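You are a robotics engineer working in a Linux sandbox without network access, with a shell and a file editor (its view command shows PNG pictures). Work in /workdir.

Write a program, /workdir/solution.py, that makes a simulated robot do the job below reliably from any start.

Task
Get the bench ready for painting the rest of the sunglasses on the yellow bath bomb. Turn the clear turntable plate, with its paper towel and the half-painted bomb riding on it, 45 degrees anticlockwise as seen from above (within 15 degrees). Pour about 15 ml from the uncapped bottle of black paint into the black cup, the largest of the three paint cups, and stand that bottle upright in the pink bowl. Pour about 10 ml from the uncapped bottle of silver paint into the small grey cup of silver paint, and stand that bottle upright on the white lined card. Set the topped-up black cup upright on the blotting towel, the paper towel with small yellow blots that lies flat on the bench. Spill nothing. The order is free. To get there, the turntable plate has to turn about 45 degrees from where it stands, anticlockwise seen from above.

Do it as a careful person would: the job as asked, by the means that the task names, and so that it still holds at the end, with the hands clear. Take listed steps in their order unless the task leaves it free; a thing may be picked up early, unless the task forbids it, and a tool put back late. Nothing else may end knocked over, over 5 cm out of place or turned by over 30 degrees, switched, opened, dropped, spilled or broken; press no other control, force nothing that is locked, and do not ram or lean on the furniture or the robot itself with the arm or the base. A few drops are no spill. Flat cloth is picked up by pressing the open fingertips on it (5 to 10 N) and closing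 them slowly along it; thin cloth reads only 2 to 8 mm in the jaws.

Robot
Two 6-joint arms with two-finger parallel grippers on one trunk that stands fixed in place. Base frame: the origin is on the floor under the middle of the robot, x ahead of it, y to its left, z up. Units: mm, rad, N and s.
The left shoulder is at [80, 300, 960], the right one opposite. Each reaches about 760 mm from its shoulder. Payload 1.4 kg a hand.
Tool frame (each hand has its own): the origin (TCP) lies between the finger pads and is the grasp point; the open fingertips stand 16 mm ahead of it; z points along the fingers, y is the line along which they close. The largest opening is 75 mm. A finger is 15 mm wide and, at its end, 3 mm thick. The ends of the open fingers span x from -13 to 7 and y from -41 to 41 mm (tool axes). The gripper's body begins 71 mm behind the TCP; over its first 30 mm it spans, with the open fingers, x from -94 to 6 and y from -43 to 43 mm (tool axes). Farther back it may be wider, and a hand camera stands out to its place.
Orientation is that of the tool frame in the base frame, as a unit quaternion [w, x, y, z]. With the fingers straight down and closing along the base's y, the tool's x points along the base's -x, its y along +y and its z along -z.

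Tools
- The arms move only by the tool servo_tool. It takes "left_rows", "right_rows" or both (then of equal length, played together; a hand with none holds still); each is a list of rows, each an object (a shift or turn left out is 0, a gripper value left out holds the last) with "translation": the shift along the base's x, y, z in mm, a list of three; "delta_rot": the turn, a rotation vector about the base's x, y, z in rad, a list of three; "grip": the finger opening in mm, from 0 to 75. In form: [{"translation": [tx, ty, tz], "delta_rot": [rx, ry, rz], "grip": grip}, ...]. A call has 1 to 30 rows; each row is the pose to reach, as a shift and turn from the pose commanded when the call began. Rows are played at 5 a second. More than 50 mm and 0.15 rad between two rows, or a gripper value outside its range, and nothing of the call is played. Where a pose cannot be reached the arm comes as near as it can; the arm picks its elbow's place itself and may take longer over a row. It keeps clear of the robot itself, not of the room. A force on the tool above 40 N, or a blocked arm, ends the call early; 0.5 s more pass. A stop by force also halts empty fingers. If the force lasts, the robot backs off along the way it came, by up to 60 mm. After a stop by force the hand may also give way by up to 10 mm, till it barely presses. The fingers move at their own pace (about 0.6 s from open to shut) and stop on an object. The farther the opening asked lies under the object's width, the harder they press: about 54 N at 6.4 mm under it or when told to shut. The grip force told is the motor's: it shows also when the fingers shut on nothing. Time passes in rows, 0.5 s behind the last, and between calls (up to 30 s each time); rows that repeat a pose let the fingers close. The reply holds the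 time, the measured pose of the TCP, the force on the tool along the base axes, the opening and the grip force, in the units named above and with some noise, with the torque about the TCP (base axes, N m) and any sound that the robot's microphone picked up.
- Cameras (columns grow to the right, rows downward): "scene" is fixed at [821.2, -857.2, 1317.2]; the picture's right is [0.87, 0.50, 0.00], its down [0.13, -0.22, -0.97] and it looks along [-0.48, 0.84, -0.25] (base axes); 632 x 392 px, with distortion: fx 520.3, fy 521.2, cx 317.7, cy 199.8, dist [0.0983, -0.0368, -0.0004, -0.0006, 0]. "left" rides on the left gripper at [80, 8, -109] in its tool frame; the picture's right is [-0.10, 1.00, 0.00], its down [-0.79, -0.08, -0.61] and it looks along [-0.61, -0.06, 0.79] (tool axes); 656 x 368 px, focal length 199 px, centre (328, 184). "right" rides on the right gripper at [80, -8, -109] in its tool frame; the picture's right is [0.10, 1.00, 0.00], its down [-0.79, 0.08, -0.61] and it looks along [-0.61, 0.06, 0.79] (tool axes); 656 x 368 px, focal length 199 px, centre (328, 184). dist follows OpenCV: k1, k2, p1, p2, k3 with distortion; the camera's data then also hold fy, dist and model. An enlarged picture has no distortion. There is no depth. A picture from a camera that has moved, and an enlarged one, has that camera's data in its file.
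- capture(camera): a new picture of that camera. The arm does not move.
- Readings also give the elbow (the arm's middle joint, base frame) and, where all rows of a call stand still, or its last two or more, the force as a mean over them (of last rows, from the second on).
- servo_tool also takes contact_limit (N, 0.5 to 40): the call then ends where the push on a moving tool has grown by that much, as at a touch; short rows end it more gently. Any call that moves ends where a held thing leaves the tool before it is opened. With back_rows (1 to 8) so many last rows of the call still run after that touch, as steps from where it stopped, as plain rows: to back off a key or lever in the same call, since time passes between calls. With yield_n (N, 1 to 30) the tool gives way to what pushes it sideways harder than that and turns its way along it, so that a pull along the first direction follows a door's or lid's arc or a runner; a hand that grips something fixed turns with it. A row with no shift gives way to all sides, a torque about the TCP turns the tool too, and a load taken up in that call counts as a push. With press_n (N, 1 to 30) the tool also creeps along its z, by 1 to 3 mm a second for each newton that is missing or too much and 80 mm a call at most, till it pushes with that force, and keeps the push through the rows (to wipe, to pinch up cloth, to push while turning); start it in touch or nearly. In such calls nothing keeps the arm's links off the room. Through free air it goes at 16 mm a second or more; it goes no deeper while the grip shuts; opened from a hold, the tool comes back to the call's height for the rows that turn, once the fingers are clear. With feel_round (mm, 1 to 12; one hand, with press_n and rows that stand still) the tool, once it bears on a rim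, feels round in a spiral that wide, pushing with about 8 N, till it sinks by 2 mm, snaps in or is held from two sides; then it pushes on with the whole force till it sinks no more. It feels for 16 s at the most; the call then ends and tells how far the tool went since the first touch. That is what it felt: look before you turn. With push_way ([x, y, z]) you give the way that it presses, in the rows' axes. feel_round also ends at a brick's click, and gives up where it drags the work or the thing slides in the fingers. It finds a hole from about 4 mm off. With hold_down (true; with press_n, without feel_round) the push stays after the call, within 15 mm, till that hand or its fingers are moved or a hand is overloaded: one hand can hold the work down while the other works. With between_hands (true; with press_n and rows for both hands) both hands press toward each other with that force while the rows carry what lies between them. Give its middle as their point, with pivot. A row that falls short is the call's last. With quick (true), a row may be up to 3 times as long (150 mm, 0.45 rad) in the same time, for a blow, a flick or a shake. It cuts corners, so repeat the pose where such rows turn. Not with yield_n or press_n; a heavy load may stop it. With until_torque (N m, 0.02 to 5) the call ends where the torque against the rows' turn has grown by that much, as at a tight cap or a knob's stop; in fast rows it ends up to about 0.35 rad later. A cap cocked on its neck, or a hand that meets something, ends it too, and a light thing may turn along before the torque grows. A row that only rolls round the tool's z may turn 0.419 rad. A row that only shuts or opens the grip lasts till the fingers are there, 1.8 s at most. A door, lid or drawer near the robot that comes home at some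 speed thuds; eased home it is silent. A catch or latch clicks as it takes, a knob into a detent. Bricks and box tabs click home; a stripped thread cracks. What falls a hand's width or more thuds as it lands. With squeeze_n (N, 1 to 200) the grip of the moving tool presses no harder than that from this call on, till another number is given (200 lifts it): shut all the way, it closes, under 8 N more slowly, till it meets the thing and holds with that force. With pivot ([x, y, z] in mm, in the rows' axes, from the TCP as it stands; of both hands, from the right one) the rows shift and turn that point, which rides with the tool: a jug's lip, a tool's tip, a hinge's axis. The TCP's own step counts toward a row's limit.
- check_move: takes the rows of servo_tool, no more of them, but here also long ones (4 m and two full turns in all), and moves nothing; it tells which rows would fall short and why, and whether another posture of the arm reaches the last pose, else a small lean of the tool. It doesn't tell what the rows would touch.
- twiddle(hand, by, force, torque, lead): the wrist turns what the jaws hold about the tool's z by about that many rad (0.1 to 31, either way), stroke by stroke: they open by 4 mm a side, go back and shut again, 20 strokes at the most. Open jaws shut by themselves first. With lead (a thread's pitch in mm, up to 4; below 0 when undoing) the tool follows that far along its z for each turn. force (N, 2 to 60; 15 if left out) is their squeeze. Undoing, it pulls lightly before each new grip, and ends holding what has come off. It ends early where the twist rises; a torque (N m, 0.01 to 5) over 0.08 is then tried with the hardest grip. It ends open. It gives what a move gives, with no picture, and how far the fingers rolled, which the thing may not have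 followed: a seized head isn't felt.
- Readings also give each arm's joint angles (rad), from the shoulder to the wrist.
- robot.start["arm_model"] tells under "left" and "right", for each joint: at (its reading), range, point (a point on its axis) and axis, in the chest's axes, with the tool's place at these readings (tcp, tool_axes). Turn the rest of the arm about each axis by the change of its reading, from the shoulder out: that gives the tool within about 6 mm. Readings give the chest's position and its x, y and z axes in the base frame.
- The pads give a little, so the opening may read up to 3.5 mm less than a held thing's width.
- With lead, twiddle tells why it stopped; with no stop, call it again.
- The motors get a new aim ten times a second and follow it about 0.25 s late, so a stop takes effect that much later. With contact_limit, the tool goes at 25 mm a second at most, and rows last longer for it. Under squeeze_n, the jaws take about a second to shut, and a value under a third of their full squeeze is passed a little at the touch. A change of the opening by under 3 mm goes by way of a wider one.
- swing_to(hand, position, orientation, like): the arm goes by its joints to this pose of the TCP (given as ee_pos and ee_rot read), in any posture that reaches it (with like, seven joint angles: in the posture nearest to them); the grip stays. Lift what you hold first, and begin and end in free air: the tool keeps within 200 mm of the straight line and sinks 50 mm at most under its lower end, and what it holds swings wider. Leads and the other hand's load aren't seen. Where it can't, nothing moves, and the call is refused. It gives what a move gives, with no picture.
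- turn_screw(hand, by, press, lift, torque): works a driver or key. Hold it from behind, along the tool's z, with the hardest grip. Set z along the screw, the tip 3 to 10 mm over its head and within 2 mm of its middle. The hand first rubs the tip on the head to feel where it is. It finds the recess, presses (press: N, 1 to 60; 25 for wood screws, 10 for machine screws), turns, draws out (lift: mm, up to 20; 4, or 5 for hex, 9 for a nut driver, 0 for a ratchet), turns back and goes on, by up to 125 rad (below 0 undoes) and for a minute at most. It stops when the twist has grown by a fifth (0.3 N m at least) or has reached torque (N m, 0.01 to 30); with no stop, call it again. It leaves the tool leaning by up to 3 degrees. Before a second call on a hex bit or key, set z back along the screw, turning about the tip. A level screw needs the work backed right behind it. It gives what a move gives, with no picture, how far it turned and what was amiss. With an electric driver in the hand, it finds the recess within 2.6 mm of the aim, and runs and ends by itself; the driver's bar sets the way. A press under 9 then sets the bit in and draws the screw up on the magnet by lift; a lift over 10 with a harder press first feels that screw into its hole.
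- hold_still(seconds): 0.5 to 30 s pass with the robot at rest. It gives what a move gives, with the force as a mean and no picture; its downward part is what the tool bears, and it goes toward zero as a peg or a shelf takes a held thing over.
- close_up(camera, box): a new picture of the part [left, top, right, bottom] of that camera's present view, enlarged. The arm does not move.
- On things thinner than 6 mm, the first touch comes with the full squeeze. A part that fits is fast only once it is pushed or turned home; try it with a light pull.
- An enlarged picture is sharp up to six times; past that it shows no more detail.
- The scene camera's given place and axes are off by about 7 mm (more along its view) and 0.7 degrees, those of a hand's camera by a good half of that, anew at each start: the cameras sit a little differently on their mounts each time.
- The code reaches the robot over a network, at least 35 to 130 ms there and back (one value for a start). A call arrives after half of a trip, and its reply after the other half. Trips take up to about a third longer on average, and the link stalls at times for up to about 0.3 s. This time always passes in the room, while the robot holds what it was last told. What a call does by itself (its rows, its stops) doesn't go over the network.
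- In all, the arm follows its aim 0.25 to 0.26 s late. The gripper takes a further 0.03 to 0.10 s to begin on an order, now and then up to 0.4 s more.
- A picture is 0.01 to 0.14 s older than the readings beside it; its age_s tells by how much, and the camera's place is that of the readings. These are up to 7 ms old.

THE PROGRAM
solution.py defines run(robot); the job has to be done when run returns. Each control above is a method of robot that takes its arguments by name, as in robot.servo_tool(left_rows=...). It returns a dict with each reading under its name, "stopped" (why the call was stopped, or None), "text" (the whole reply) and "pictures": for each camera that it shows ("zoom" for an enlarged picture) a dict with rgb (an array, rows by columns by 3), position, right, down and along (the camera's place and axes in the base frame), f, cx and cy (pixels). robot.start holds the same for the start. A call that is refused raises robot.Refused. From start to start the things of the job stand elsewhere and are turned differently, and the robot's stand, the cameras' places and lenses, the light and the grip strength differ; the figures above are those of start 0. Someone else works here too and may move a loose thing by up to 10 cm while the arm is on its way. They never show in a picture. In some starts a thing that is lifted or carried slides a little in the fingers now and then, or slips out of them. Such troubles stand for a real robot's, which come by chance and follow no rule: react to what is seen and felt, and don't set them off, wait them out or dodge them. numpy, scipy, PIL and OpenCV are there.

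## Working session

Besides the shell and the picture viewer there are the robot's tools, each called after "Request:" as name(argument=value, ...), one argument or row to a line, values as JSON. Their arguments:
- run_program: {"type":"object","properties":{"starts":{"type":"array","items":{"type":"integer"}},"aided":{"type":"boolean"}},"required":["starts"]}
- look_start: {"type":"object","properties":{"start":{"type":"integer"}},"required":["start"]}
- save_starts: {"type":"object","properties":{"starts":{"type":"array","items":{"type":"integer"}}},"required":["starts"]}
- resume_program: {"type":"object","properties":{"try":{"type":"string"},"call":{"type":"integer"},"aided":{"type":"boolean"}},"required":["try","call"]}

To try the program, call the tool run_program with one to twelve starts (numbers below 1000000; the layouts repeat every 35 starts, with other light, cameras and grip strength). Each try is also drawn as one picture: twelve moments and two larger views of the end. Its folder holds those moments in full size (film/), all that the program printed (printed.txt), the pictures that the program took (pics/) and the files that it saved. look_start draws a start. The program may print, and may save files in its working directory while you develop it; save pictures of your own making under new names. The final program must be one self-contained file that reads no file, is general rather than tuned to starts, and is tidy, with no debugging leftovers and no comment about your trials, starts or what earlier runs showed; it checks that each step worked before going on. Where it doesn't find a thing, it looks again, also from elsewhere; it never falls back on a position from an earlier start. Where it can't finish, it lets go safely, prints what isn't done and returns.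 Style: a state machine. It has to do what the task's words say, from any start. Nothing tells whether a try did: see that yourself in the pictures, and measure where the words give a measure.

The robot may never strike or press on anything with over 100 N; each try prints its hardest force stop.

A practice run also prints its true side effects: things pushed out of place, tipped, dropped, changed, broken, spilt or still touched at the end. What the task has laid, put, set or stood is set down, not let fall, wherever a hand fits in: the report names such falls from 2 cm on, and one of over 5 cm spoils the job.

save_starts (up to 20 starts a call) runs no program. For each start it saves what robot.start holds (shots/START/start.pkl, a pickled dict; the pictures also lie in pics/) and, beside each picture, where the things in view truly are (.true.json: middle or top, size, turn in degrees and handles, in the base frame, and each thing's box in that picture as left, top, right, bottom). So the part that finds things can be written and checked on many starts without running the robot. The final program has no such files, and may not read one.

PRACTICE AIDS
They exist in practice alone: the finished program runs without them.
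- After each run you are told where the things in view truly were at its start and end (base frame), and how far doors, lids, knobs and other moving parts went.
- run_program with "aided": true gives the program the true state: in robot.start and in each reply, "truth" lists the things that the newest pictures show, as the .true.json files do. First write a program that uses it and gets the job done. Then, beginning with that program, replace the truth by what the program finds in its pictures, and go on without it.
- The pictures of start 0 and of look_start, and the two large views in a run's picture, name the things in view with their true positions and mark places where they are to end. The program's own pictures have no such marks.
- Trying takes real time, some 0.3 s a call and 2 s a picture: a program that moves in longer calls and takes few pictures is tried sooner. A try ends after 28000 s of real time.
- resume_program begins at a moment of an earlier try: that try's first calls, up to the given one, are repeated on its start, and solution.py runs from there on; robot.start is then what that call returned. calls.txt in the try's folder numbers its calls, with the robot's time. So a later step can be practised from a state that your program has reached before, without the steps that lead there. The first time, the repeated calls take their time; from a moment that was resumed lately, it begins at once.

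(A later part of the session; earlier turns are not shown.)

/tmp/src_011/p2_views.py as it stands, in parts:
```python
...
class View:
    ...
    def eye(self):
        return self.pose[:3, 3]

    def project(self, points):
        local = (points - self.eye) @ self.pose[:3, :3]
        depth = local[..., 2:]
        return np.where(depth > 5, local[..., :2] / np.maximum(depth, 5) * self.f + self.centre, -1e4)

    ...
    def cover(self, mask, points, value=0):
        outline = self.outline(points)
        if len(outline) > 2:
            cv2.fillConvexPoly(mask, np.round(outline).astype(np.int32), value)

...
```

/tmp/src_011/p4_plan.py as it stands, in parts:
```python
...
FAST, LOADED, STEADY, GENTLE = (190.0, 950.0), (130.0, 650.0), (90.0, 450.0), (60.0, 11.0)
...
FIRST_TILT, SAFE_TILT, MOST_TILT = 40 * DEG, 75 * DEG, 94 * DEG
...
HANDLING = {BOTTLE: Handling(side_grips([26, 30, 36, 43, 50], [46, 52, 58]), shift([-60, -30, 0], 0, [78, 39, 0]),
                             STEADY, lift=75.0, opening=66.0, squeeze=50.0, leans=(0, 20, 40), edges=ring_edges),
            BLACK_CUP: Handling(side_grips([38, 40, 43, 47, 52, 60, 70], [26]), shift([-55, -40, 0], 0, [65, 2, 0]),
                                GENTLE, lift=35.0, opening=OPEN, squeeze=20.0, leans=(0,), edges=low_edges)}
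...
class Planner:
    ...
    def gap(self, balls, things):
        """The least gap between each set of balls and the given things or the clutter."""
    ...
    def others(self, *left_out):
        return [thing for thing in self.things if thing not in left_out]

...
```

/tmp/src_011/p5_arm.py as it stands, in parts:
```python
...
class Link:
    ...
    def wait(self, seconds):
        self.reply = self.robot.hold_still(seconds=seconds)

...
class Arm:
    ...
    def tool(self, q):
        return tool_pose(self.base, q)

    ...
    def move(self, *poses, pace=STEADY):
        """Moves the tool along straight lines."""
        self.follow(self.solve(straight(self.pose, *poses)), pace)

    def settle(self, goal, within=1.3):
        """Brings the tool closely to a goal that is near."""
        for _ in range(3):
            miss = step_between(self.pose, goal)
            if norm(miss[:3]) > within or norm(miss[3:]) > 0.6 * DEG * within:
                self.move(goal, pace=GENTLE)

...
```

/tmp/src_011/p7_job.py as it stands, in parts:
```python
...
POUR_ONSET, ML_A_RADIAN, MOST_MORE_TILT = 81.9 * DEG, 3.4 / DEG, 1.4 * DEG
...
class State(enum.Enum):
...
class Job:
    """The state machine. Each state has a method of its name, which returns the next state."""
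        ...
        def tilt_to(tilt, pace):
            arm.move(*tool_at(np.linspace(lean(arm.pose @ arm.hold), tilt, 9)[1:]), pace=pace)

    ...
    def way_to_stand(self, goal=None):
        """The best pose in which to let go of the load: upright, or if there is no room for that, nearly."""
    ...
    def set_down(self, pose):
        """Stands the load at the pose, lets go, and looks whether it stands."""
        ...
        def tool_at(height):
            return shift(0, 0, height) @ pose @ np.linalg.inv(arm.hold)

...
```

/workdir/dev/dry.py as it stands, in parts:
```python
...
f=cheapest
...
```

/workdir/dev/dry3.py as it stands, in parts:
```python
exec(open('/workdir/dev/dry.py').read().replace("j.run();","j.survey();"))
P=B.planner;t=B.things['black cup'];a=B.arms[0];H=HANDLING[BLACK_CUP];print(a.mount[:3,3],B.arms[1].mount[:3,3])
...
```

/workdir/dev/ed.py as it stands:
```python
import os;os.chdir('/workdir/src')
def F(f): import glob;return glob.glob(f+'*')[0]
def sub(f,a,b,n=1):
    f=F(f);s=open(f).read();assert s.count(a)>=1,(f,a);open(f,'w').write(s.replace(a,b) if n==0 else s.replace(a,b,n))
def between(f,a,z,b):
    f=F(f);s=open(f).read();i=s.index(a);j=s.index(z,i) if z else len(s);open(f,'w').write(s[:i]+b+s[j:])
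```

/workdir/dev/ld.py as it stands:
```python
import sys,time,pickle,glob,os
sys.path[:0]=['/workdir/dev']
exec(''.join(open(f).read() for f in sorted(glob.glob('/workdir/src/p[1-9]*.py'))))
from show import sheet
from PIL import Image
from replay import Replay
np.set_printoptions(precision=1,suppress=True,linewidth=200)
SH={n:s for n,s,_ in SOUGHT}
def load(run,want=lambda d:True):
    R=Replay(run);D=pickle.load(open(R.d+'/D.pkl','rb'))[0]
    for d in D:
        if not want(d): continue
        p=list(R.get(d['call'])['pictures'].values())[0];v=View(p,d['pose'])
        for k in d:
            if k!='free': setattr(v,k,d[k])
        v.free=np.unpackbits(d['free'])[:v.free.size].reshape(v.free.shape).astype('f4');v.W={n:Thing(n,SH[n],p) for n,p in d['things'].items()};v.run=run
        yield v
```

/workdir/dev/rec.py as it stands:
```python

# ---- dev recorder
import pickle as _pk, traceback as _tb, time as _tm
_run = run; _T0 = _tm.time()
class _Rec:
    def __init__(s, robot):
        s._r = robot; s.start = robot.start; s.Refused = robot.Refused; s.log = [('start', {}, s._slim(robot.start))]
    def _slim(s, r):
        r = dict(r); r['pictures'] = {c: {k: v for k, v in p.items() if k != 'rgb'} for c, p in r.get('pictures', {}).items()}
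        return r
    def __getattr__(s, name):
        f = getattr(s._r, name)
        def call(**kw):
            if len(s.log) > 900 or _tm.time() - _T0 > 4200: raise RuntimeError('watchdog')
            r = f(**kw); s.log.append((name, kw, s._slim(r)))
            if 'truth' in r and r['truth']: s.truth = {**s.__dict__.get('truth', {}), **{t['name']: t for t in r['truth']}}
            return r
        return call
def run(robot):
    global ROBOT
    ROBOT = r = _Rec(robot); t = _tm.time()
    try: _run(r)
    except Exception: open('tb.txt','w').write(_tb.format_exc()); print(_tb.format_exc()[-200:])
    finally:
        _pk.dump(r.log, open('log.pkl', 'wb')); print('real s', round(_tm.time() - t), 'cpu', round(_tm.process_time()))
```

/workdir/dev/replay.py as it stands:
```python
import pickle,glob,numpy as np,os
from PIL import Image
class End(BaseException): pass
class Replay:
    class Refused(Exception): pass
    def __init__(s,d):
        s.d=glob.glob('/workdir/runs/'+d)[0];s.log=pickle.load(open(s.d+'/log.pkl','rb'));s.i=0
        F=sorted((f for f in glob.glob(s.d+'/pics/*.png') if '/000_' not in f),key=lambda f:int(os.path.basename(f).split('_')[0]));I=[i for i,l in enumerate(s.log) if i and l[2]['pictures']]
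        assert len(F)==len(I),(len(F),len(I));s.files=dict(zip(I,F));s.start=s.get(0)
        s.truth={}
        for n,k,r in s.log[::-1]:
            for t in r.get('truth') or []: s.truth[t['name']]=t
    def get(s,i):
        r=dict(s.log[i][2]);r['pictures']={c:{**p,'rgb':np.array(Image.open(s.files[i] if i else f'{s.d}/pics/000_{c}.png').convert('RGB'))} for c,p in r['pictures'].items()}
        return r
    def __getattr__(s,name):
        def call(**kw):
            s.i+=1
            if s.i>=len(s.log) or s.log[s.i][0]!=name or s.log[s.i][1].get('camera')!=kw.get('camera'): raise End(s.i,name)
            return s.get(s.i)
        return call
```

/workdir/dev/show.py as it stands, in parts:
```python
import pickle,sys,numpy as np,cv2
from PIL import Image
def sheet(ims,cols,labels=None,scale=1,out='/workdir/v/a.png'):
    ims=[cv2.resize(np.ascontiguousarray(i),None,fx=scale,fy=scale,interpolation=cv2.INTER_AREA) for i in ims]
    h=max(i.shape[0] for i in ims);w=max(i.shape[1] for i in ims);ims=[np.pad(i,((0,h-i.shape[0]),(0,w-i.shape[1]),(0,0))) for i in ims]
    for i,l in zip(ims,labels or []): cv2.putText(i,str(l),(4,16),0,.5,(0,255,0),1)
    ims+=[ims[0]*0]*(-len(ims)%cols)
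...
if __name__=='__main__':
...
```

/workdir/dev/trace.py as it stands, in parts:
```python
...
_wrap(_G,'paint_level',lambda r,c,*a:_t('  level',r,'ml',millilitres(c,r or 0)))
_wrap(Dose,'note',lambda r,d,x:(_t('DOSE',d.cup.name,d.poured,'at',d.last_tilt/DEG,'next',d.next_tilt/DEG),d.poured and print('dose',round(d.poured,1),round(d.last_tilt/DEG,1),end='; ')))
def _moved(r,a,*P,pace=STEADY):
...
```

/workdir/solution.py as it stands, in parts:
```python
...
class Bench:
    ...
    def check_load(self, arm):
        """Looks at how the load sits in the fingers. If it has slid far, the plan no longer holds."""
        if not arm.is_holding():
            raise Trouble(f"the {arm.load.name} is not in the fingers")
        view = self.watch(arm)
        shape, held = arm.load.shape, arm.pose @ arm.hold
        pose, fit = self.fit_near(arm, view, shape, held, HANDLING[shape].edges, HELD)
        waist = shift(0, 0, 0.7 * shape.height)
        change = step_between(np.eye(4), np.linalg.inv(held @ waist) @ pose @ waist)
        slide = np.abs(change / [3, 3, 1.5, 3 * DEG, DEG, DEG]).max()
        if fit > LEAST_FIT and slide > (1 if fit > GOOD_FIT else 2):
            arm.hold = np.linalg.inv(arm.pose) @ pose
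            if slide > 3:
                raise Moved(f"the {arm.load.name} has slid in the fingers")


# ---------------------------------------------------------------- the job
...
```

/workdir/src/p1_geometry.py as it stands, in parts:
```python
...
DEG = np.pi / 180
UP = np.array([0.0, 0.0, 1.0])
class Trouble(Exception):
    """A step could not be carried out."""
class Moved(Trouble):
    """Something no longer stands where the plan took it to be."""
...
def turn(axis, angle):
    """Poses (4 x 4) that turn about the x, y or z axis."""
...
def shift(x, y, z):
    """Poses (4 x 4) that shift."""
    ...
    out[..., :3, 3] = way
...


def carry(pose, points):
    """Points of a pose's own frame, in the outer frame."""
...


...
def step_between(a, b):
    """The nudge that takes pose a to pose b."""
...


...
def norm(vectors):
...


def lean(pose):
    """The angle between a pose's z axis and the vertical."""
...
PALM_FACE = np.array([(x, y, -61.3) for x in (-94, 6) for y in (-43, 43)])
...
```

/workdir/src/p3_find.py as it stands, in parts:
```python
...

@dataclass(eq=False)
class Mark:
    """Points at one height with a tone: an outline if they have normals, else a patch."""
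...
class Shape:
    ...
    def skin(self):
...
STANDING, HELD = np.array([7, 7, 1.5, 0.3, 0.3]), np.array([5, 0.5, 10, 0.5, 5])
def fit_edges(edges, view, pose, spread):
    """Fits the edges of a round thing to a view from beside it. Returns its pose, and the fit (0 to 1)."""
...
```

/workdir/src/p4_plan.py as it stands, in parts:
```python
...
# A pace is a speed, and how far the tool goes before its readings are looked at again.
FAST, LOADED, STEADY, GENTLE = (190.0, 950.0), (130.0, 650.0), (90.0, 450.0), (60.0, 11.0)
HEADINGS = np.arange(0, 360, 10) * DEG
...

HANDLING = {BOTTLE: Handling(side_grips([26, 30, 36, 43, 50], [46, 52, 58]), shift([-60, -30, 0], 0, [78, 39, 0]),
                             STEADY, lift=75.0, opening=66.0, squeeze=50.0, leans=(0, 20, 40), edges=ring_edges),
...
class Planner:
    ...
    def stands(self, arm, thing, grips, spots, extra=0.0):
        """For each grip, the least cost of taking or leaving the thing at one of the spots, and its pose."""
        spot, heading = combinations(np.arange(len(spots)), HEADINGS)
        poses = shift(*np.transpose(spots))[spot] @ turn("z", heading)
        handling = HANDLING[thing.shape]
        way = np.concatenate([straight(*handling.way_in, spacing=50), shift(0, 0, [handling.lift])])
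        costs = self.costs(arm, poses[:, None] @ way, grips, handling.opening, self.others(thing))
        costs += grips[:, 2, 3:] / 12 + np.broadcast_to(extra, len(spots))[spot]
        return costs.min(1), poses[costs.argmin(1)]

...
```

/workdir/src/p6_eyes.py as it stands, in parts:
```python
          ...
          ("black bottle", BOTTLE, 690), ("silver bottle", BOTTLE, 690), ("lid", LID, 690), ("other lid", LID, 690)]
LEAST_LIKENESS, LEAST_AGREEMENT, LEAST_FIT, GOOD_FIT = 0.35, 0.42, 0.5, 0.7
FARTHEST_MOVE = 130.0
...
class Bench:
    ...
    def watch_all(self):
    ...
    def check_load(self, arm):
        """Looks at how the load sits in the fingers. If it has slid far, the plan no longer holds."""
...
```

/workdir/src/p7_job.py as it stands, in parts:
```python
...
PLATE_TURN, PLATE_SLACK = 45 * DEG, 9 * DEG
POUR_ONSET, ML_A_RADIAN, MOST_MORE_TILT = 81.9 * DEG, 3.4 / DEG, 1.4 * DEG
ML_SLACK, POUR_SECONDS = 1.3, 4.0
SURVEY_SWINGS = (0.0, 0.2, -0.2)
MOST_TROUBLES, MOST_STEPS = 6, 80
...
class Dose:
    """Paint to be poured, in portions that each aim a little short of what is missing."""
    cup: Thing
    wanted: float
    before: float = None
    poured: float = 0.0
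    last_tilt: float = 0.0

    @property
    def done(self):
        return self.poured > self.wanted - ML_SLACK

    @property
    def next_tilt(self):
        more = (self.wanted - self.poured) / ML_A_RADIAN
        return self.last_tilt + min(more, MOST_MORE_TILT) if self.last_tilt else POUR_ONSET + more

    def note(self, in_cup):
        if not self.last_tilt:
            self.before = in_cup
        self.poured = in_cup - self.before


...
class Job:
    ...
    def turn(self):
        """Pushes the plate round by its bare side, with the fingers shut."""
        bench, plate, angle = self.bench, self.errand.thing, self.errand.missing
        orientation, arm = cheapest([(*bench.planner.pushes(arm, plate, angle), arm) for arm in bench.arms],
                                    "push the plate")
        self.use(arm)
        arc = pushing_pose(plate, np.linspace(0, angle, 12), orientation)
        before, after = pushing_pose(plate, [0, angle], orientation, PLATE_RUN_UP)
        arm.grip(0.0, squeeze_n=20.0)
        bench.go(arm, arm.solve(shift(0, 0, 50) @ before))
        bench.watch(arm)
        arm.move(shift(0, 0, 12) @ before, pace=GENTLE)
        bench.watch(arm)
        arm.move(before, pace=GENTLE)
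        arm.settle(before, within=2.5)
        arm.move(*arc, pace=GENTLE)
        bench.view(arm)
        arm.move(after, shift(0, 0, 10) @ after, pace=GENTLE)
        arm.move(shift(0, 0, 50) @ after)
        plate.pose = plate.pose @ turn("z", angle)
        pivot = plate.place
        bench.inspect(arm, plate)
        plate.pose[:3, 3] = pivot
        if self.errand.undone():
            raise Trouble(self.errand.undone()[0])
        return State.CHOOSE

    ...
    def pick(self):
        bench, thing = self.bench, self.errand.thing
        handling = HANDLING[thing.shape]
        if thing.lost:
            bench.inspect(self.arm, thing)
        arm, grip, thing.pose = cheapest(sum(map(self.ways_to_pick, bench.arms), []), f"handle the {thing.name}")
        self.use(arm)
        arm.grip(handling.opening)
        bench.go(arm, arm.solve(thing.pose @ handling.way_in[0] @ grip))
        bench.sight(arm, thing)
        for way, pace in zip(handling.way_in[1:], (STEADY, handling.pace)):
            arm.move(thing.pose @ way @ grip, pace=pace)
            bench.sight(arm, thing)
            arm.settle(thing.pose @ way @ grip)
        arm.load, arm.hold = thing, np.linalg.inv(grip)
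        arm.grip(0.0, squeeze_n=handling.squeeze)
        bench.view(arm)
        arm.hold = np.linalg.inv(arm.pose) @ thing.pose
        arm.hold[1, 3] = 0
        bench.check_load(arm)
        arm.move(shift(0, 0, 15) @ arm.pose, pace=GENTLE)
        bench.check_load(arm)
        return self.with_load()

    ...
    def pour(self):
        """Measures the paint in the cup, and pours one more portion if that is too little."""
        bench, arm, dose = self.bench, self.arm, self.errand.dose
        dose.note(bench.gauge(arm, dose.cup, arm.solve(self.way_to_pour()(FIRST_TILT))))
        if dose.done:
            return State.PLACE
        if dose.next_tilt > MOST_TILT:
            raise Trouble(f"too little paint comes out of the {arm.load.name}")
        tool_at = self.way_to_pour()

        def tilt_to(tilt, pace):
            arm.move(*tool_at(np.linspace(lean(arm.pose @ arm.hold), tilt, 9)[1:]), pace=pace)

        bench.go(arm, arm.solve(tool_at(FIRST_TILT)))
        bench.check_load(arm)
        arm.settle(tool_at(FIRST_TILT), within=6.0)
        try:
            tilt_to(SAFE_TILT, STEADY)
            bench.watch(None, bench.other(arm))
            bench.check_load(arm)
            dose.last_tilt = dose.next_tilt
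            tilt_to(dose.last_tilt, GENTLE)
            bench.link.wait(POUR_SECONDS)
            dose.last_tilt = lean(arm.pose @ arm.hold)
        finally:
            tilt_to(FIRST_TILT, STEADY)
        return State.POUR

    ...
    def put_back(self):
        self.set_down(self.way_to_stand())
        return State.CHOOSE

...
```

```bash
cd /workdir && python3 - <<'E'
exec(open('/workdir/dev/ed.py').read())
open(F('p6'),'a').write('''        waist = shift(0, 0, 0.7 * shape.height)
        change = step_between(np.eye(4), np.linalg.inv(held @ waist) @ pose @ waist)
        slide = np.abs(change / [4, 3, 1.5, 3 * DEG, DEG, DEG]).max()
        if fit > GOOD_FIT and slide > 1:
            arm.hold = np.linalg.inv(arm.pose) @ pose
            if slide > 3:
                raise Moved(f"the {arm.load.name} has slid in the fingers")

''')
sub('p6','0.35, 0.42, 0.5, 0.7','0.35, 0.42, 0.5, 0.72')
sub('p4','[46, 52, 58]','[50, 54, 58]')
sub('p4','FAST, LOADED, STEADY, GENTLE = (190.0, 950.0), (130.0, 650.0), (90.0, 450.0), (60.0, 11.0)','FAST, LOADED, STEADY, SLOW, GENTLE = (190, 950), (130, 650), (90, 450), (30, 150), (60, 11)')
sub('p4','''        costs += grips[:, 2, 3:] / 12 + np.broadcast_to(extra, len(spots))[spot]
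''','''        sights = np.linspace((poses @ grips[:, None] @ arm.mount)[..., :3, 3], poses[:, :3, 3] + 20 * UP, 8, axis=-2)
        hidden = self.gap(np.insert(sights, 3, 8.0, -1), self.others(thing)) < 0
        costs += 2 * hidden + grips[:, 2, 3:] / 12 + np.broadcast_to(extra, len(spots))[spot]
''')
between('p7','POUR_ONSET,','SURVEY_SWINGS','''POUR_ONSET, ML_A_RADIAN, MOST_MORE_TILT = 82.4 * DEG, 2.75 / DEG, 1.4 * DEG
PORTION, ML_SLACK, POUR_SECONDS = 0.7, 1.5, 4.0
''')
between('p7','    last_tilt: float = 0.0','@dataclass(eq=False)\nclass Errand','''    last_tilt: float = None
    last_hold: np.ndarray = None

    @property
    def done(self):
        return self.poured > self.wanted - ML_SLACK

    def next_tilt(self, hold):
        """A bottle that has slid since the last portion may have been tilted less than was thought."""
        usual = POUR_ONSET + self.poured / ML_A_RADIAN
        more = PORTION * (self.wanted - self.poured) / ML_A_RADIAN
        if self.last_tilt is None:
            return usual + more
        return min(self.last_tilt, np.inf if hold is self.last_hold else usual) + min(more, MOST_MORE_TILT)

    def note(self, in_cup):
        if self.last_tilt is None:
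            self.before = in_cup
        self.poured = in_cup - self.before


''')
between('p7','        if dose.next_tilt > MOST_TILT','        tool_at = self.way','')
between('p7','        arm.settle(tool_at(FIRST_TILT)','        finally','''        tilt = dose.next_tilt(arm.hold)
        if tilt > MOST_TILT:
            raise Trouble(f"too little paint comes out of the {arm.load.name}")
        arm.settle(tool_at(FIRST_TILT), within=6.0)
        try:
            tilt_to(SAFE_TILT, STEADY)
            bench.watch_all()
            dose.last_tilt, dose.last_hold = tilt, arm.hold
            tilt_to(tilt, GENTLE)
            bench.link.wait(POUR_SECONDS)
            dose.last_tilt = lean(arm.pose @ arm.hold)
''')
sub('p7','def tilt_to(tilt, pace):\n            arm.move(*tool_at(np.linspace(lean(arm.pose @ arm.hold), tilt, 9)','def tilt_to(angle, pace):\n            arm.move(*tool_at(np.linspace(lean(arm.pose @ arm.hold), angle, 9)')
sub('p7','''        bench.check_load(arm)
        arm.move(shift(0, 0, 15) @ arm.pose''','''        arm.move(shift(0, 0, 15) @ arm.pose''')
sub('p7','''        self.set_down(self.way_to_stand())
''','''        try:
            pose = self.way_to_stand()
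        except NoRoom:
            pose = self.arm.load.pose
        self.set_down(pose)
''')
sub('p7','arm.move(*arc, pace=GENTLE)','arm.move(*arc, pace=SLOW)')
s=open('/workdir/dev/trace.py').read()
s=s.replace("d.last_tilt/DEG,'next',d.next_tilt/DEG)","(d.last_tilt or 0)/DEG,'next',d.next_tilt(d.last_hold)/DEG)")
open('/workdir/dev/trace.py','w').write(s)
E
cat > dev/h5.py <<'E'
# re-run held fits with masks; optional perturbation of the believed hold
exec(open('/workdir/dev/ld.py').read())
def mask(v,name,pose,points):
    v.free[:]=1;v.cover(v.free,carry(v.pose@np.linalg.inv(v.mount),PALM_FACE))
    for n,o in v.W.items():
        if n!=name and o.shape.wall and norm(o.place-v.eye)<norm(carry(pose,points).mean(0)-v.eye): v.cover(v.free,carry(o.pose,o.shape.skin()))
mode=sys.argv[1];rot,dz=map(float,sys.argv[2].split(','))
for run in sys.argv[3:]:
    T=open(f'runs/{run}/trace.txt').read().split('\n');C={int(l.split()[0]) for l in T if 'edges '+mode in l}
    h=None;print('\n',run,end=' ')
    for v in load(run,lambda d:d['tag']=='close'):
        if not v.held: h=None
        if v.call not in C: continue
        if mode=='held':
            if h is None: h=v.hold;print('\n ',v.load,end=': ')
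            p=v.tool@h;sh=SH[v.load];E=HANDLING[sh].edges;sp=HELD;name=v.load
            if lean(p)>1: continue
            p0=v.tool@turn('y',rot*DEG)@h@shift(0,0,dz)
        else:
            t=min([v.W[n] for n in ('black bottle','silver bottle','black cup')],key=lambda t:norm(v.project(carry(t.pose,[[0,0,t.shape.height/2]]))[0]-v.size/2));p0=p=t.pose;sh=t.shape;E=side_edges;sp=STANDING;name=t.name
        ed=E(sh,(np.linalg.inv(p0)@v.pose)[:3,3]);mask(v,name,p0,ed[0])
        pose,fit=fit_edges(ed,v,p0,sp)
        g=shift(0,0,.7*sh.height);c=step_between(np.eye(4),np.linalg.inv(p@g)@pose@g)
        print('%d%s:%.0f,%.0f,%.1f(%d)'%(v.call,'t'*int(lean(p)>.5),c[0],c[2] if mode=='held' else c[1],c[4]/DEG,fit*100),end=' ')
E
export OMP_NUM_THREADS=1; (python3 dev/h5.py held 0,0 011_start2 011_start3 011_start5 011_start7 011_start26 010_start21 010_start1 > /tmp/o1 &  python3 dev/h5.py stand 0,0 011_start2 011_start3 011_start5 011_start7 011_start26 011_start28 010_start1 > /tmp/o2; wait); cat /tmp/o1 /tmp/o2
```

```text
 011_start2 
  silver bottle: 88:-1,-0,-0.2(94) 92:-2,-0,-0.2(94) 98t:-2,-0,-2.6(90) 111:1,1,-6.4(83) 117:2,2,-6.3(82) 120:-0,1,-6.4(83) 
  silver bottle: 154:-2,-0,-0.5(93) 158:-2,-0,-0.5(93) 164t:-1,0,-2.4(87) 176:-1,0,-2.2(91) 179:-1,0,-2.1(91) 
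  silver bottle: 210:-1,-0,0.1(93) 214:-1,0,0.3(93) 220t:-1,0,0.5(88) 238t:-1,0,0.4(88) 257t:-1,-0,0.3(89) 281:-1,-0,0.2(95) 284:-1,-0,0.1(94) 
  black bottle: 317:-2,-0,0.2(94) 321:-1,0,0.2(94) 327t:-1,0,0.6(91) 346t:-1,0,0.1(90) 371:-1,0,0.7(95) 374:-1,0,0.6(95) 
  black cup: 410:1,0,0.7(95) 
 011_start3 
  silver bottle: 84:-0,0,0.0(93) 88:0,0,0.1(93) 94t:0,0,0.1(91) 112t:0,0,0.3(90) 131t:0,0,-0.0(90) 155:0,0,0.0(90) 158:1,0,-0.3(88) 
  black bottle: 194:1,1,0.3(94) 198:1,1,0.5(94) 204t:-2,-0,-0.2(90) 223t:-2,-0,-0.4(91) 235:-1,-0,-0.4(92) 238:-1,0,-0.2(92) 
  black bottle: 269:-0,0,0.2(94) 273:1,1,0.7(95) 279t:-0,0,0.4(91) 291:1,1,0.9(94) 297:1,1,0.7(92) 303:1,1,0.7(93) 306:1,0,0.6(92) 
  black bottle: 337:-2,-0,-0.5(95) 341:-2,-0,-0.4(95) 347t:-1,-0,-0.2(90) 359:-1,0,0.1(93) 362:-2,-0,-0.4(93) 
  black bottle: 393:0,1,0.6(95) 397:1,1,1.0(95) 403t:-0,0,0.2(85) 428:1,1,1.0(92) 431:0,1,1.0(92) 
  black cup: 467:3,-0,-0.2(86) 471:2,0,-1.1(87) 479:2,0,-0.6(90) 482:3,-0,-0.3(91) 
 011_start5 
  silver bottle: 85:-0,1,0.4(93) 89:-1,1,0.3(93) 95t:-0,1,0.5(90) 115t:-3,-0,0.0(84) 139:-0,1,0.9(94) 142:-0,1,0.6(93) 
  black bottle: 175:0,1,0.4(93) 179:-0,0,0.3(93) 185t:-0,0,0.7(94) 204t:-0,0,0.8(93) 216:-1,0,0.2(91) 222:0,1,0.6(92) 225:-1,0,0.1(91) 
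 011_start7 
  silver bottle: 85:-0,1,0.2(92) 89:-0,1,0.4(92) 95t:-2,0,-0.4(86) 113t:-1,1,-0.3(87) 139:-1,1,0.3(92) 142:-1,1,0.1(92) 
  black bottle: 175:-2,-0,0.1(91) 179:-1,-5,-1.5(92) 186t:-1,-5,-4.1(92) 206t:-0,-5,-4.4(89) 218:-1,-5,-4.5(85) 221:-0,-5,-4.6(86) 
  black bottle: 253:1,1,0.3(92) 257:1,1,0.4(92) 263t:-1,0,-2.3(92) 275:0,1,-2.3(90) 278:-1,1,-2.1(89) 
  black bottle: 308:0,-0,-0.1(93) 312:0,-0,-0.4(93) 318t:-0,-1,0.1(92) 338t:-0,-1,-0.1(92) 364:0,-0,0.0(94) 367:-0,-1,0.0(94) 
  black cup: 400:2,0,-0.8(90) 404:2,0,-0.5(92) 412:3,0,-0.7(92) 415:4,-1,0.8(94) 
 011_start26 
  silver bottle: 83:-3,-0,-0.6(92) 87:-2,-0,-0.6(92) 93t:-1,1,-2.8(91) 112t:-1,1,-2.6(89) 131t:-1,0,-2.8(89) 144:-0,1,-3.6(89) 151t:-1,1,-5.0(84) 170t:-1,1,-5.0(80) 182:3,2,-6.6(81) 188:1,2,-6.2(82) 191:0,2,-4.4(79) 
  silver bottle: 226:-0,1,0.5(90) 230:-1,1,0.4(90) 236t:-3,0,0.1(91) 260:-1,0,0.3(91) 263:-1,1,0.8(91) 
  black bottle: 297:0,0,0.8(95) 301:-2,-0,-0.5(95) 307t:0,0,0.4(91) 326t:-2,-0,-0.2(89) 351:0,0,0.7(95) 354:0,0,0.8(95) 
  black cup: 387:0,1,-2.2(86) 391:2,1,-1.2(91) 399:2,1,-0.8(95) 402:2,1,-0.6(95) 
 010_start21 
  silver bottle: 114:1,-0,-0.2(92) 118:1,-0,-0.3(92) 124t:2,0,0.1(90) 144t:2,0,0.1(87) 169:1,1,-4.5(88) 172:3,1,-5.0(74) 
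  black bottle: 205:-1,0,-0.3(94) 209:-1,0,0.0(94) 215t:-1,0,0.3(94) 235t:-1,0,0.3(94) 256t:-1,-0,-2.0(94) 278t:-5,-2,-1.8(66) 298t:-5,-2,-2.1(66) 318t:-6,-2,-2.5(67) 338t:-5,-2,-1.9(67) 359t:-1,1,-3.8(59) 380t:4,3,-5.4(63) 401t:-7,-2,-4.7(64) 422t:-6,-1,-4.3(64) 
 010_start1 
  silver bottle: 98:-1,-0,-0.6(92) 102:-1,-14,-0.3(81) 109t:0,-14,-0.9(73) 129t:1,-14,-0.7(72) 154:1,-14,-0.9(82) 157:2,-14,-1.1(81) 
  black bottle: 189:-3,0,0.2(90) 193:-2,1,0.2(90) 199t:-2,1,0.1(90) 219t:-2,0,-0.0(88) 240t:-2,0,0.1(88) 266:-3,1,0.6(92) 280:-3,1,0.5(92) 283:-3,1,0.7(92) 
  black cup: 319:2,1,-1.4(87) 323:2,1,-1.1(93) 331:2,0,-0.8(95) 334:3,0,-0.8(96) 
 011_start2 72:1,0,0.3(71) 75:2,1,-0.8(68) 81:-1,-0,-0.8(81) 139:1,-1,0.1(70) 142:3,0,-0.5(67) 147:-1,-0,-0.4(79) 196:1,-0,0.5(72) 199:3,1,-0.6(69) 205:-2,-0,-0.4(79) 302:1,-0,-0.7(73) 305:2,1,-0.9(74) 310:-2,0,-0.4(80) 394:-1,1,-0.1(80) 397:1,-0,-0.4(80) 406:1,1,0.8(96) 
 011_start3 72:1,0,0.7(68) 75:3,0,-0.6(67) 79:-1,-0,-0.1(78) 178:-1,-0,-0.1(72) 181:2,-0,-0.5(78) 187:-1,-0,-0.5(82) 256:0,0,0.3(70) 259:2,-1,-1.0(78) 264:-1,-0,0.1(80) 324:-0,-0,0.5(68) 327:2,-1,-0.8(78) 332:-1,-0,-0.1(81) 379:0,0,0.5(70) 382:2,-0,-0.9(78) 388:-1,-0,-0.3(82) 450:-1,-1,-0.3(85) 453:1,-0,-0.5(92) 462:-0,-0,-0.7(93) 
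 011_start5 69:0,0,0.5(72) 72:3,0,-0.9(74) 78:0,0,-0.4(76) 160:0,-0,0.2(80) 163:2,0,-0.7(76) 168:0,-0,-0.4(81) 343:-9,-14,0.1(55) 
 011_start7 71:1,0,-0.5(76) 74:2,-0,-0.2(70) 80:-0,-0,0.1(71) 160:-0,-0,-0.3(68) 163:0,0,-0.7(71) 168:2,1,0.4(74) 239:0,0,0.4(69) 242:2,0,-0.7(69) 248:1,-0,0.0(75) 296:1,0,0.5(73) 299:-1,0,-1.0(74) 303:-1,1,-0.4(77) 384:0,1,-0.3(85) 387:0,-0,-1.0(94) 396:-0,-0,-0.2(93) 
 011_start26 70:-0,0,-0.2(74) 73:1,-0,0.6(69) 78:1,1,-0.2(76) 210:0,-0,-0.1(73) 213:-0,-0,-0.8(70) 219:2,-1,-0.2(72) 282:3,0,-1.2(74) 285:-2,0,-0.9(81) 291:-1,-0,-0.4(84) 371:-1,0,-0.0(81) 374:1,0,-0.7(95) 382:-0,-0,-0.7(91) 
 011_start28 73:-0,0,-1.4(64) 76:1,-1,-0.7(73) 80:0,-0,0.3(76) 156:2,-0,-1.5(74) 159:-1,0,-0.3(74) 163:-1,0,-0.7(81) 264:-1,1,-0.1(81) 267:0,-0,0.4(96) 275:0,0,-0.3(92) 
 010_start1 82:0,0,0.5(64) 85:1,-0,-1.0(64) 91:0,1,-0.3(72) 175:1,-0,0.8(64) 178:2,0,-0.4(68) 182:0,-0,0.1(74) 302:-2,0,-0.4(80) 305:1,-0,-0.3(93) 314:-0,-0,-0.7(91) 
```

```bash
cd /workdir && export OMP_NUM_THREADS=1; (python3 dev/h5.py held 12,0 011_start5 011_start28 > /tmp/o1 &  python3 dev/h5.py held -12,10 011_start5 011_start28 > /tmp/o2; wait); cat /tmp/o1 /tmp/o2; python3 - <<'E'
exec(open('/workdir/dev/ed.py').read())
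sub('p6','0.35, 0.42, 0.5, 0.72','0.35, 0.42, 0.5, 0.7')
sub('p7','''    last_hold: np.ndarray = None
''','''    last_hold: np.ndarray = None
    in_vain: int = 0
''')
sub('p7','more = PORTION * (self.wanted','more = (PORTION + 0.25 * self.in_vain) * (self.wanted')
E
sed -n 1,50p src/p7*.py; cat dev/dry.py | head -70; cat build.sh
```

```text
 011_start5 
  silver bottle: 85:3,2,1.7(85) 89:4,3,1.3(85) 95t:-2,0,0.8(81) 115t:4,2,1.4(75) 139:-0,1,1.0(85) 142:0,1,0.9(85) 
  black bottle: 175:5,3,1.5(84) 179:5,3,0.6(84) 185t:1,1,1.9(85) 204t:1,1,1.6(85) 216:6,3,1.3(81) 222:5,2,1.5(84) 225:10,4,2.9(83) 
 011_start28 
  silver bottle: 85:1,1,1.1(84) 89:5,3,1.7(83) 95t:-0,1,0.4(74) 113t:-1,1,0.5(73) 137:-1,1,1.2(86) 140:6,3,2.5(85) 
  black bottle: 170:5,2,1.3(86) 174:5,2,1.9(85) 180t:5,2,1.8(84) 199t:2,1,1.2(85) 218t:1,1,0.8(85) 243:3,2,0.8(85) 246:1,1,1.1(85) 
  black cup: 279:1,1,-0.1(81) 283:1,1,0.0(84) 291:1,1,-0.9(85) 294:7,-3,7.6(85) 
 011_start5 
  silver bottle: 85:-7,9,-12.0(0) 89:-7,9,-12.0(0) 95t:-7,9,-12.0(0) 115t:-7,9,-12.0(0) 139:-7,9,-12.0(0) 142:-7,9,-12.0(0) 
  black bottle: 175:-8,9,-12.0(0) 179:-8,9,-12.0(0) 185t:-8,9,-12.0(0) 204t:-8,9,-12.0(0) 216:-8,9,-12.0(0) 222:-8,9,-12.0(0) 225:-8,9,-12.0(0) 
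 011_start28 
  silver bottle: 85:-7,9,-12.0(0) 89:-7,9,-12.0(0) 95t:-7,9,-12.0(0) 113t:-7,9,-12.0(0) 137:-7,9,-12.0(0) 140:-7,9,-12.0(0) 
  black bottle: 170:-5,-2,-2.0(85) 174:-4,-1,-2.1(85) 180t:-4,-1,-1.9(82) 199t:-5,-2,-2.0(81) 218t:-4,-2,-2.3(82) 243:-5,-2,-1.5(85) 246:-5,-2,-2.0(85) 
  black cup: 279:3,-0,1.2(82) 283:3,-0,1.3(86) 291:1,1,-0.6(86) 294:5,-2,3.7(85) # ---------------------------------------------------------------- the job

PLATE_TURN, PLATE_SLACK = 45 * DEG, 9 * DEG
POUR_ONSET, ML_A_RADIAN, MOST_MORE_TILT = 82.4 * DEG, 2.75 / DEG, 1.4 * DEG
PORTION, ML_SLACK, POUR_SECONDS = 0.7, 1.5, 4.0
SURVEY_SWINGS = (0.0, 0.2, -0.2)
MOST_TROUBLES, MOST_STEPS = 6, 80


class State(enum.Enum):
    SURVEY, CHOOSE, TURN, PICK, POUR, PLACE, PUT_BACK, RECOVER, FINISH = range(9)


@dataclass(eq=False)
class Dose:
    """Paint to be poured, in portions that each aim a little short of what is missing."""
    cup: Thing
    wanted: float
    before: float = None
    poured: float = 0.0
    last_tilt: float = None
    last_hold: np.ndarray = None
    in_vain: int = 0

    @property
    def done(self):
        return self.poured > self.wanted - ML_SLACK

    def next_tilt(self, hold):
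        """A bottle that has slid since the last portion may have been tilted less than was thought."""
        usual = POUR_ONSET + self.poured / ML_A_RADIAN
        more = (PORTION + 0.25 * self.in_vain) * (self.wanted - self.poured) / ML_A_RADIAN
        if self.last_tilt is None:
            return usual + more
        return min(self.last_tilt, np.inf if hold is self.last_hold else usual) + min(more, MOST_MORE_TILT)

    def note(self, in_cup):
        if self.last_tilt is None:
            self.before = in_cup
        self.poured = in_cup - self.before


@dataclass(eq=False)
class Errand:
    """A thing to be stood on its goal, after its dose is poured, and after the dose that it waits for."""
    thing: Thing
    goal: Thing
    dose: Dose = None
    waits_for: Dose = None
    troubles: float = 0.0
exec(open('/workdir/dev/ld.py').read())
run=sys.argv[1];R=Replay(run);D,tex,cl,cal=pickle.load(open(R.d+'/D.pkl','rb'))[:4]
j=Job(R);B=j.bench;B.link.reply=dict(B.link.reply);N=[0,0]
def setq(a,q):
    s=HANDS[a.hand];B.link.reply[a.hand+'_joint angles']=[-s*q[0],q[1],0,q[2]+np.pi/2,q[3]+np.pi/2,s*q[4]+np.pi/2,s*q[5]]
def play(aims,**k):
    for a,own in aims.items():
        st=step_between(np.array([a.aim]+own[:-1]),np.array(own));assert len(own)<=30 and norm(st[:,:3]).max()<50 and norm(st[:,3:]).max()<.15,(len(own),norm(st[:,:3]).max(),norm(st[:,3:]).max())
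        a.aim=own[-1];q=solve_joints(a.read_base,a.aim);setq(a,np.clip(a.read_joints,q-JOINT_FRICTION*1.2,q+JOINT_FRICTION*1.2));B.link.reply[a.hand+'_width']=a.opening or (37 if a.load else 0)
    N[0]+=1;N[1]+=len(own)/5+.5
B.link.play=play;B.link.wait=lambda s:0
def survey(swing):
    for a,c in zip(B.arms,cal): a.base,a.offset,a.mount=c;setq(a,PARKED-a.offset);a.aim=a.read_pose
def find(v):
    B.things={n:Thing(n,SH[n],p.copy()) for n,p in D[0]['things'].items()};B.planner=Planner(list(B.things.values()),cl)
B.survey=survey;B.find_things=find;B.view=lambda a=None:None;B.sight=lambda *a:0;B.check_load=lambda a:False
def looks(arm,t,near):
    B.go(arm,next(B.planner.lookouts(arm,t,near)));yield 1
B.looks=looks
B.gauge=lambda arm,cup,near:(next(looks(arm,cup,near)),max(0,j.errand.dose.last_tilt/DEG-82.7)*2.9)[1]
f=cheapest
def cheapest(o,w):
    o=list(o);r=f(o,w);print(w,'%.1f'%min(x[0] for x in o),[x.hand for x in r if isinstance(x,Arm)],(turn('z',-yaw(B.things['turntable'].pose))@r[0])[:3,[2,0]].T.round(2).tolist() if 'push' in w else '',end='; ');return r
j.run();print(N)
#!/bin/bash
# ./build.sh [extra dev files...]  -> solution.py ; no args = final build
cd /workdir; cat src/p[1-9]*.py "$@" > solution.py; python3 -m py_compile solution.py && wc -l solution.py; rm -rf __pycache__
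```

```bash
cd /workdir && python3 - <<'E'
exec(open('/workdir/dev/ed.py').read())
between('p7','    last_tilt: float = None','@dataclass(eq=False)\nclass Errand','''    portions: int = 0
    last_tilt: float = POUR_ONSET
    last_hold: np.ndarray = None

    @property
    def done(self):
        return self.poured > self.wanted - ML_SLACK

    def next_tilt(self, hold):
        """A bottle that has slid since the last portion may have been tilted less than was thought."""
        more = max(PORTION, 0.25 * self.portions) * (self.wanted - self.poured) / ML_A_RADIAN
        if not self.portions:
            return POUR_ONSET + more
        likely = np.inf if hold is self.last_hold else POUR_ONSET + self.poured / ML_A_RADIAN
        return min(self.last_tilt, likely) + min(more, MOST_MORE_TILT)

    def note(self, in_cup):
        if not self.portions:
            self.before = in_cup
        self.poured = in_cup - self.before


''')
sub('p7','''            dose.last_tilt, dose.last_hold = tilt, arm.hold
''','''            dose.portions += 1
            dose.last_tilt, dose.last_hold = tilt, arm.hold
''')
s=open('/workdir/dev/dry.py').read()
s=s.replace("B.sight=","B.watch=lambda *a:None;B.sight=")
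open('/workdir/dev/dry.py','w').write(s)
E
cat > dev/only_plate.py <<'E'

def _choose(self,f=Job.choose):
    self.errands=self.errands[:1]
    if self.errands[0].troubles>=1: return State.FINISH
    return f(self)
Job.choose=_choose
E
export OMP_NUM_THREADS=1; (python3 dev/dry.py 011_start2 & python3 dev/dry.py 011_start26; wait); ./build.sh dev/only_plate.py dev/trace.py dev/rec.py
```

```text
push the plate 1.5 ['right'] [[0.92, -0.12, -0.37], [-0.3, -0.83, -0.46]]; handle the silver bottle 12.8 ['right'] ; pour into the silver cup 2.7 [] ; pour into the silver cup 2.7 [] ; pour into the silver cup 2.7 [] ; pour into the silver cup 2.7 [] ; pour into the silver cup 2.7 [] ; handle the black bottle 15.4 ['left'] ; pour into the black cup 3.4 [] ; pour into the black cup 3.4 [] ; pour into the black cup 3.4 [] ; pour into the black cup 3.4 [] ; pour into the black cup 3.4 [] ; handle the black cup 8.9 ['left'] ; The bench is ready for painting.
[119, 250.70000000000005]
push the plate 1.0 ['right'] [[0.4, -0.7, -0.59], [-0.87, -0.5, -0.0]]; handle the silver bottle 12.1 ['right'] ; pour into the silver cup 2.9 [] ; pour into the silver cup 2.9 [] ; pour into the silver cup 2.9 [] ; pour into the silver cup 2.9 [] ; pour into the silver cup 2.9 [] ; handle the black bottle 15.3 ['right'] ; pour into the black cup 3.1 [] ; pour into the black cup 3.1 [] ; pour into the black cup 3.1 [] ; pour into the black cup 3.1 [] ; pour into the black cup 3.1 [] ; handle the black cup 7.5 ['right'] ; The bench is ready for painting.
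[121, 255.70000000000002]
1871 solution.py
```

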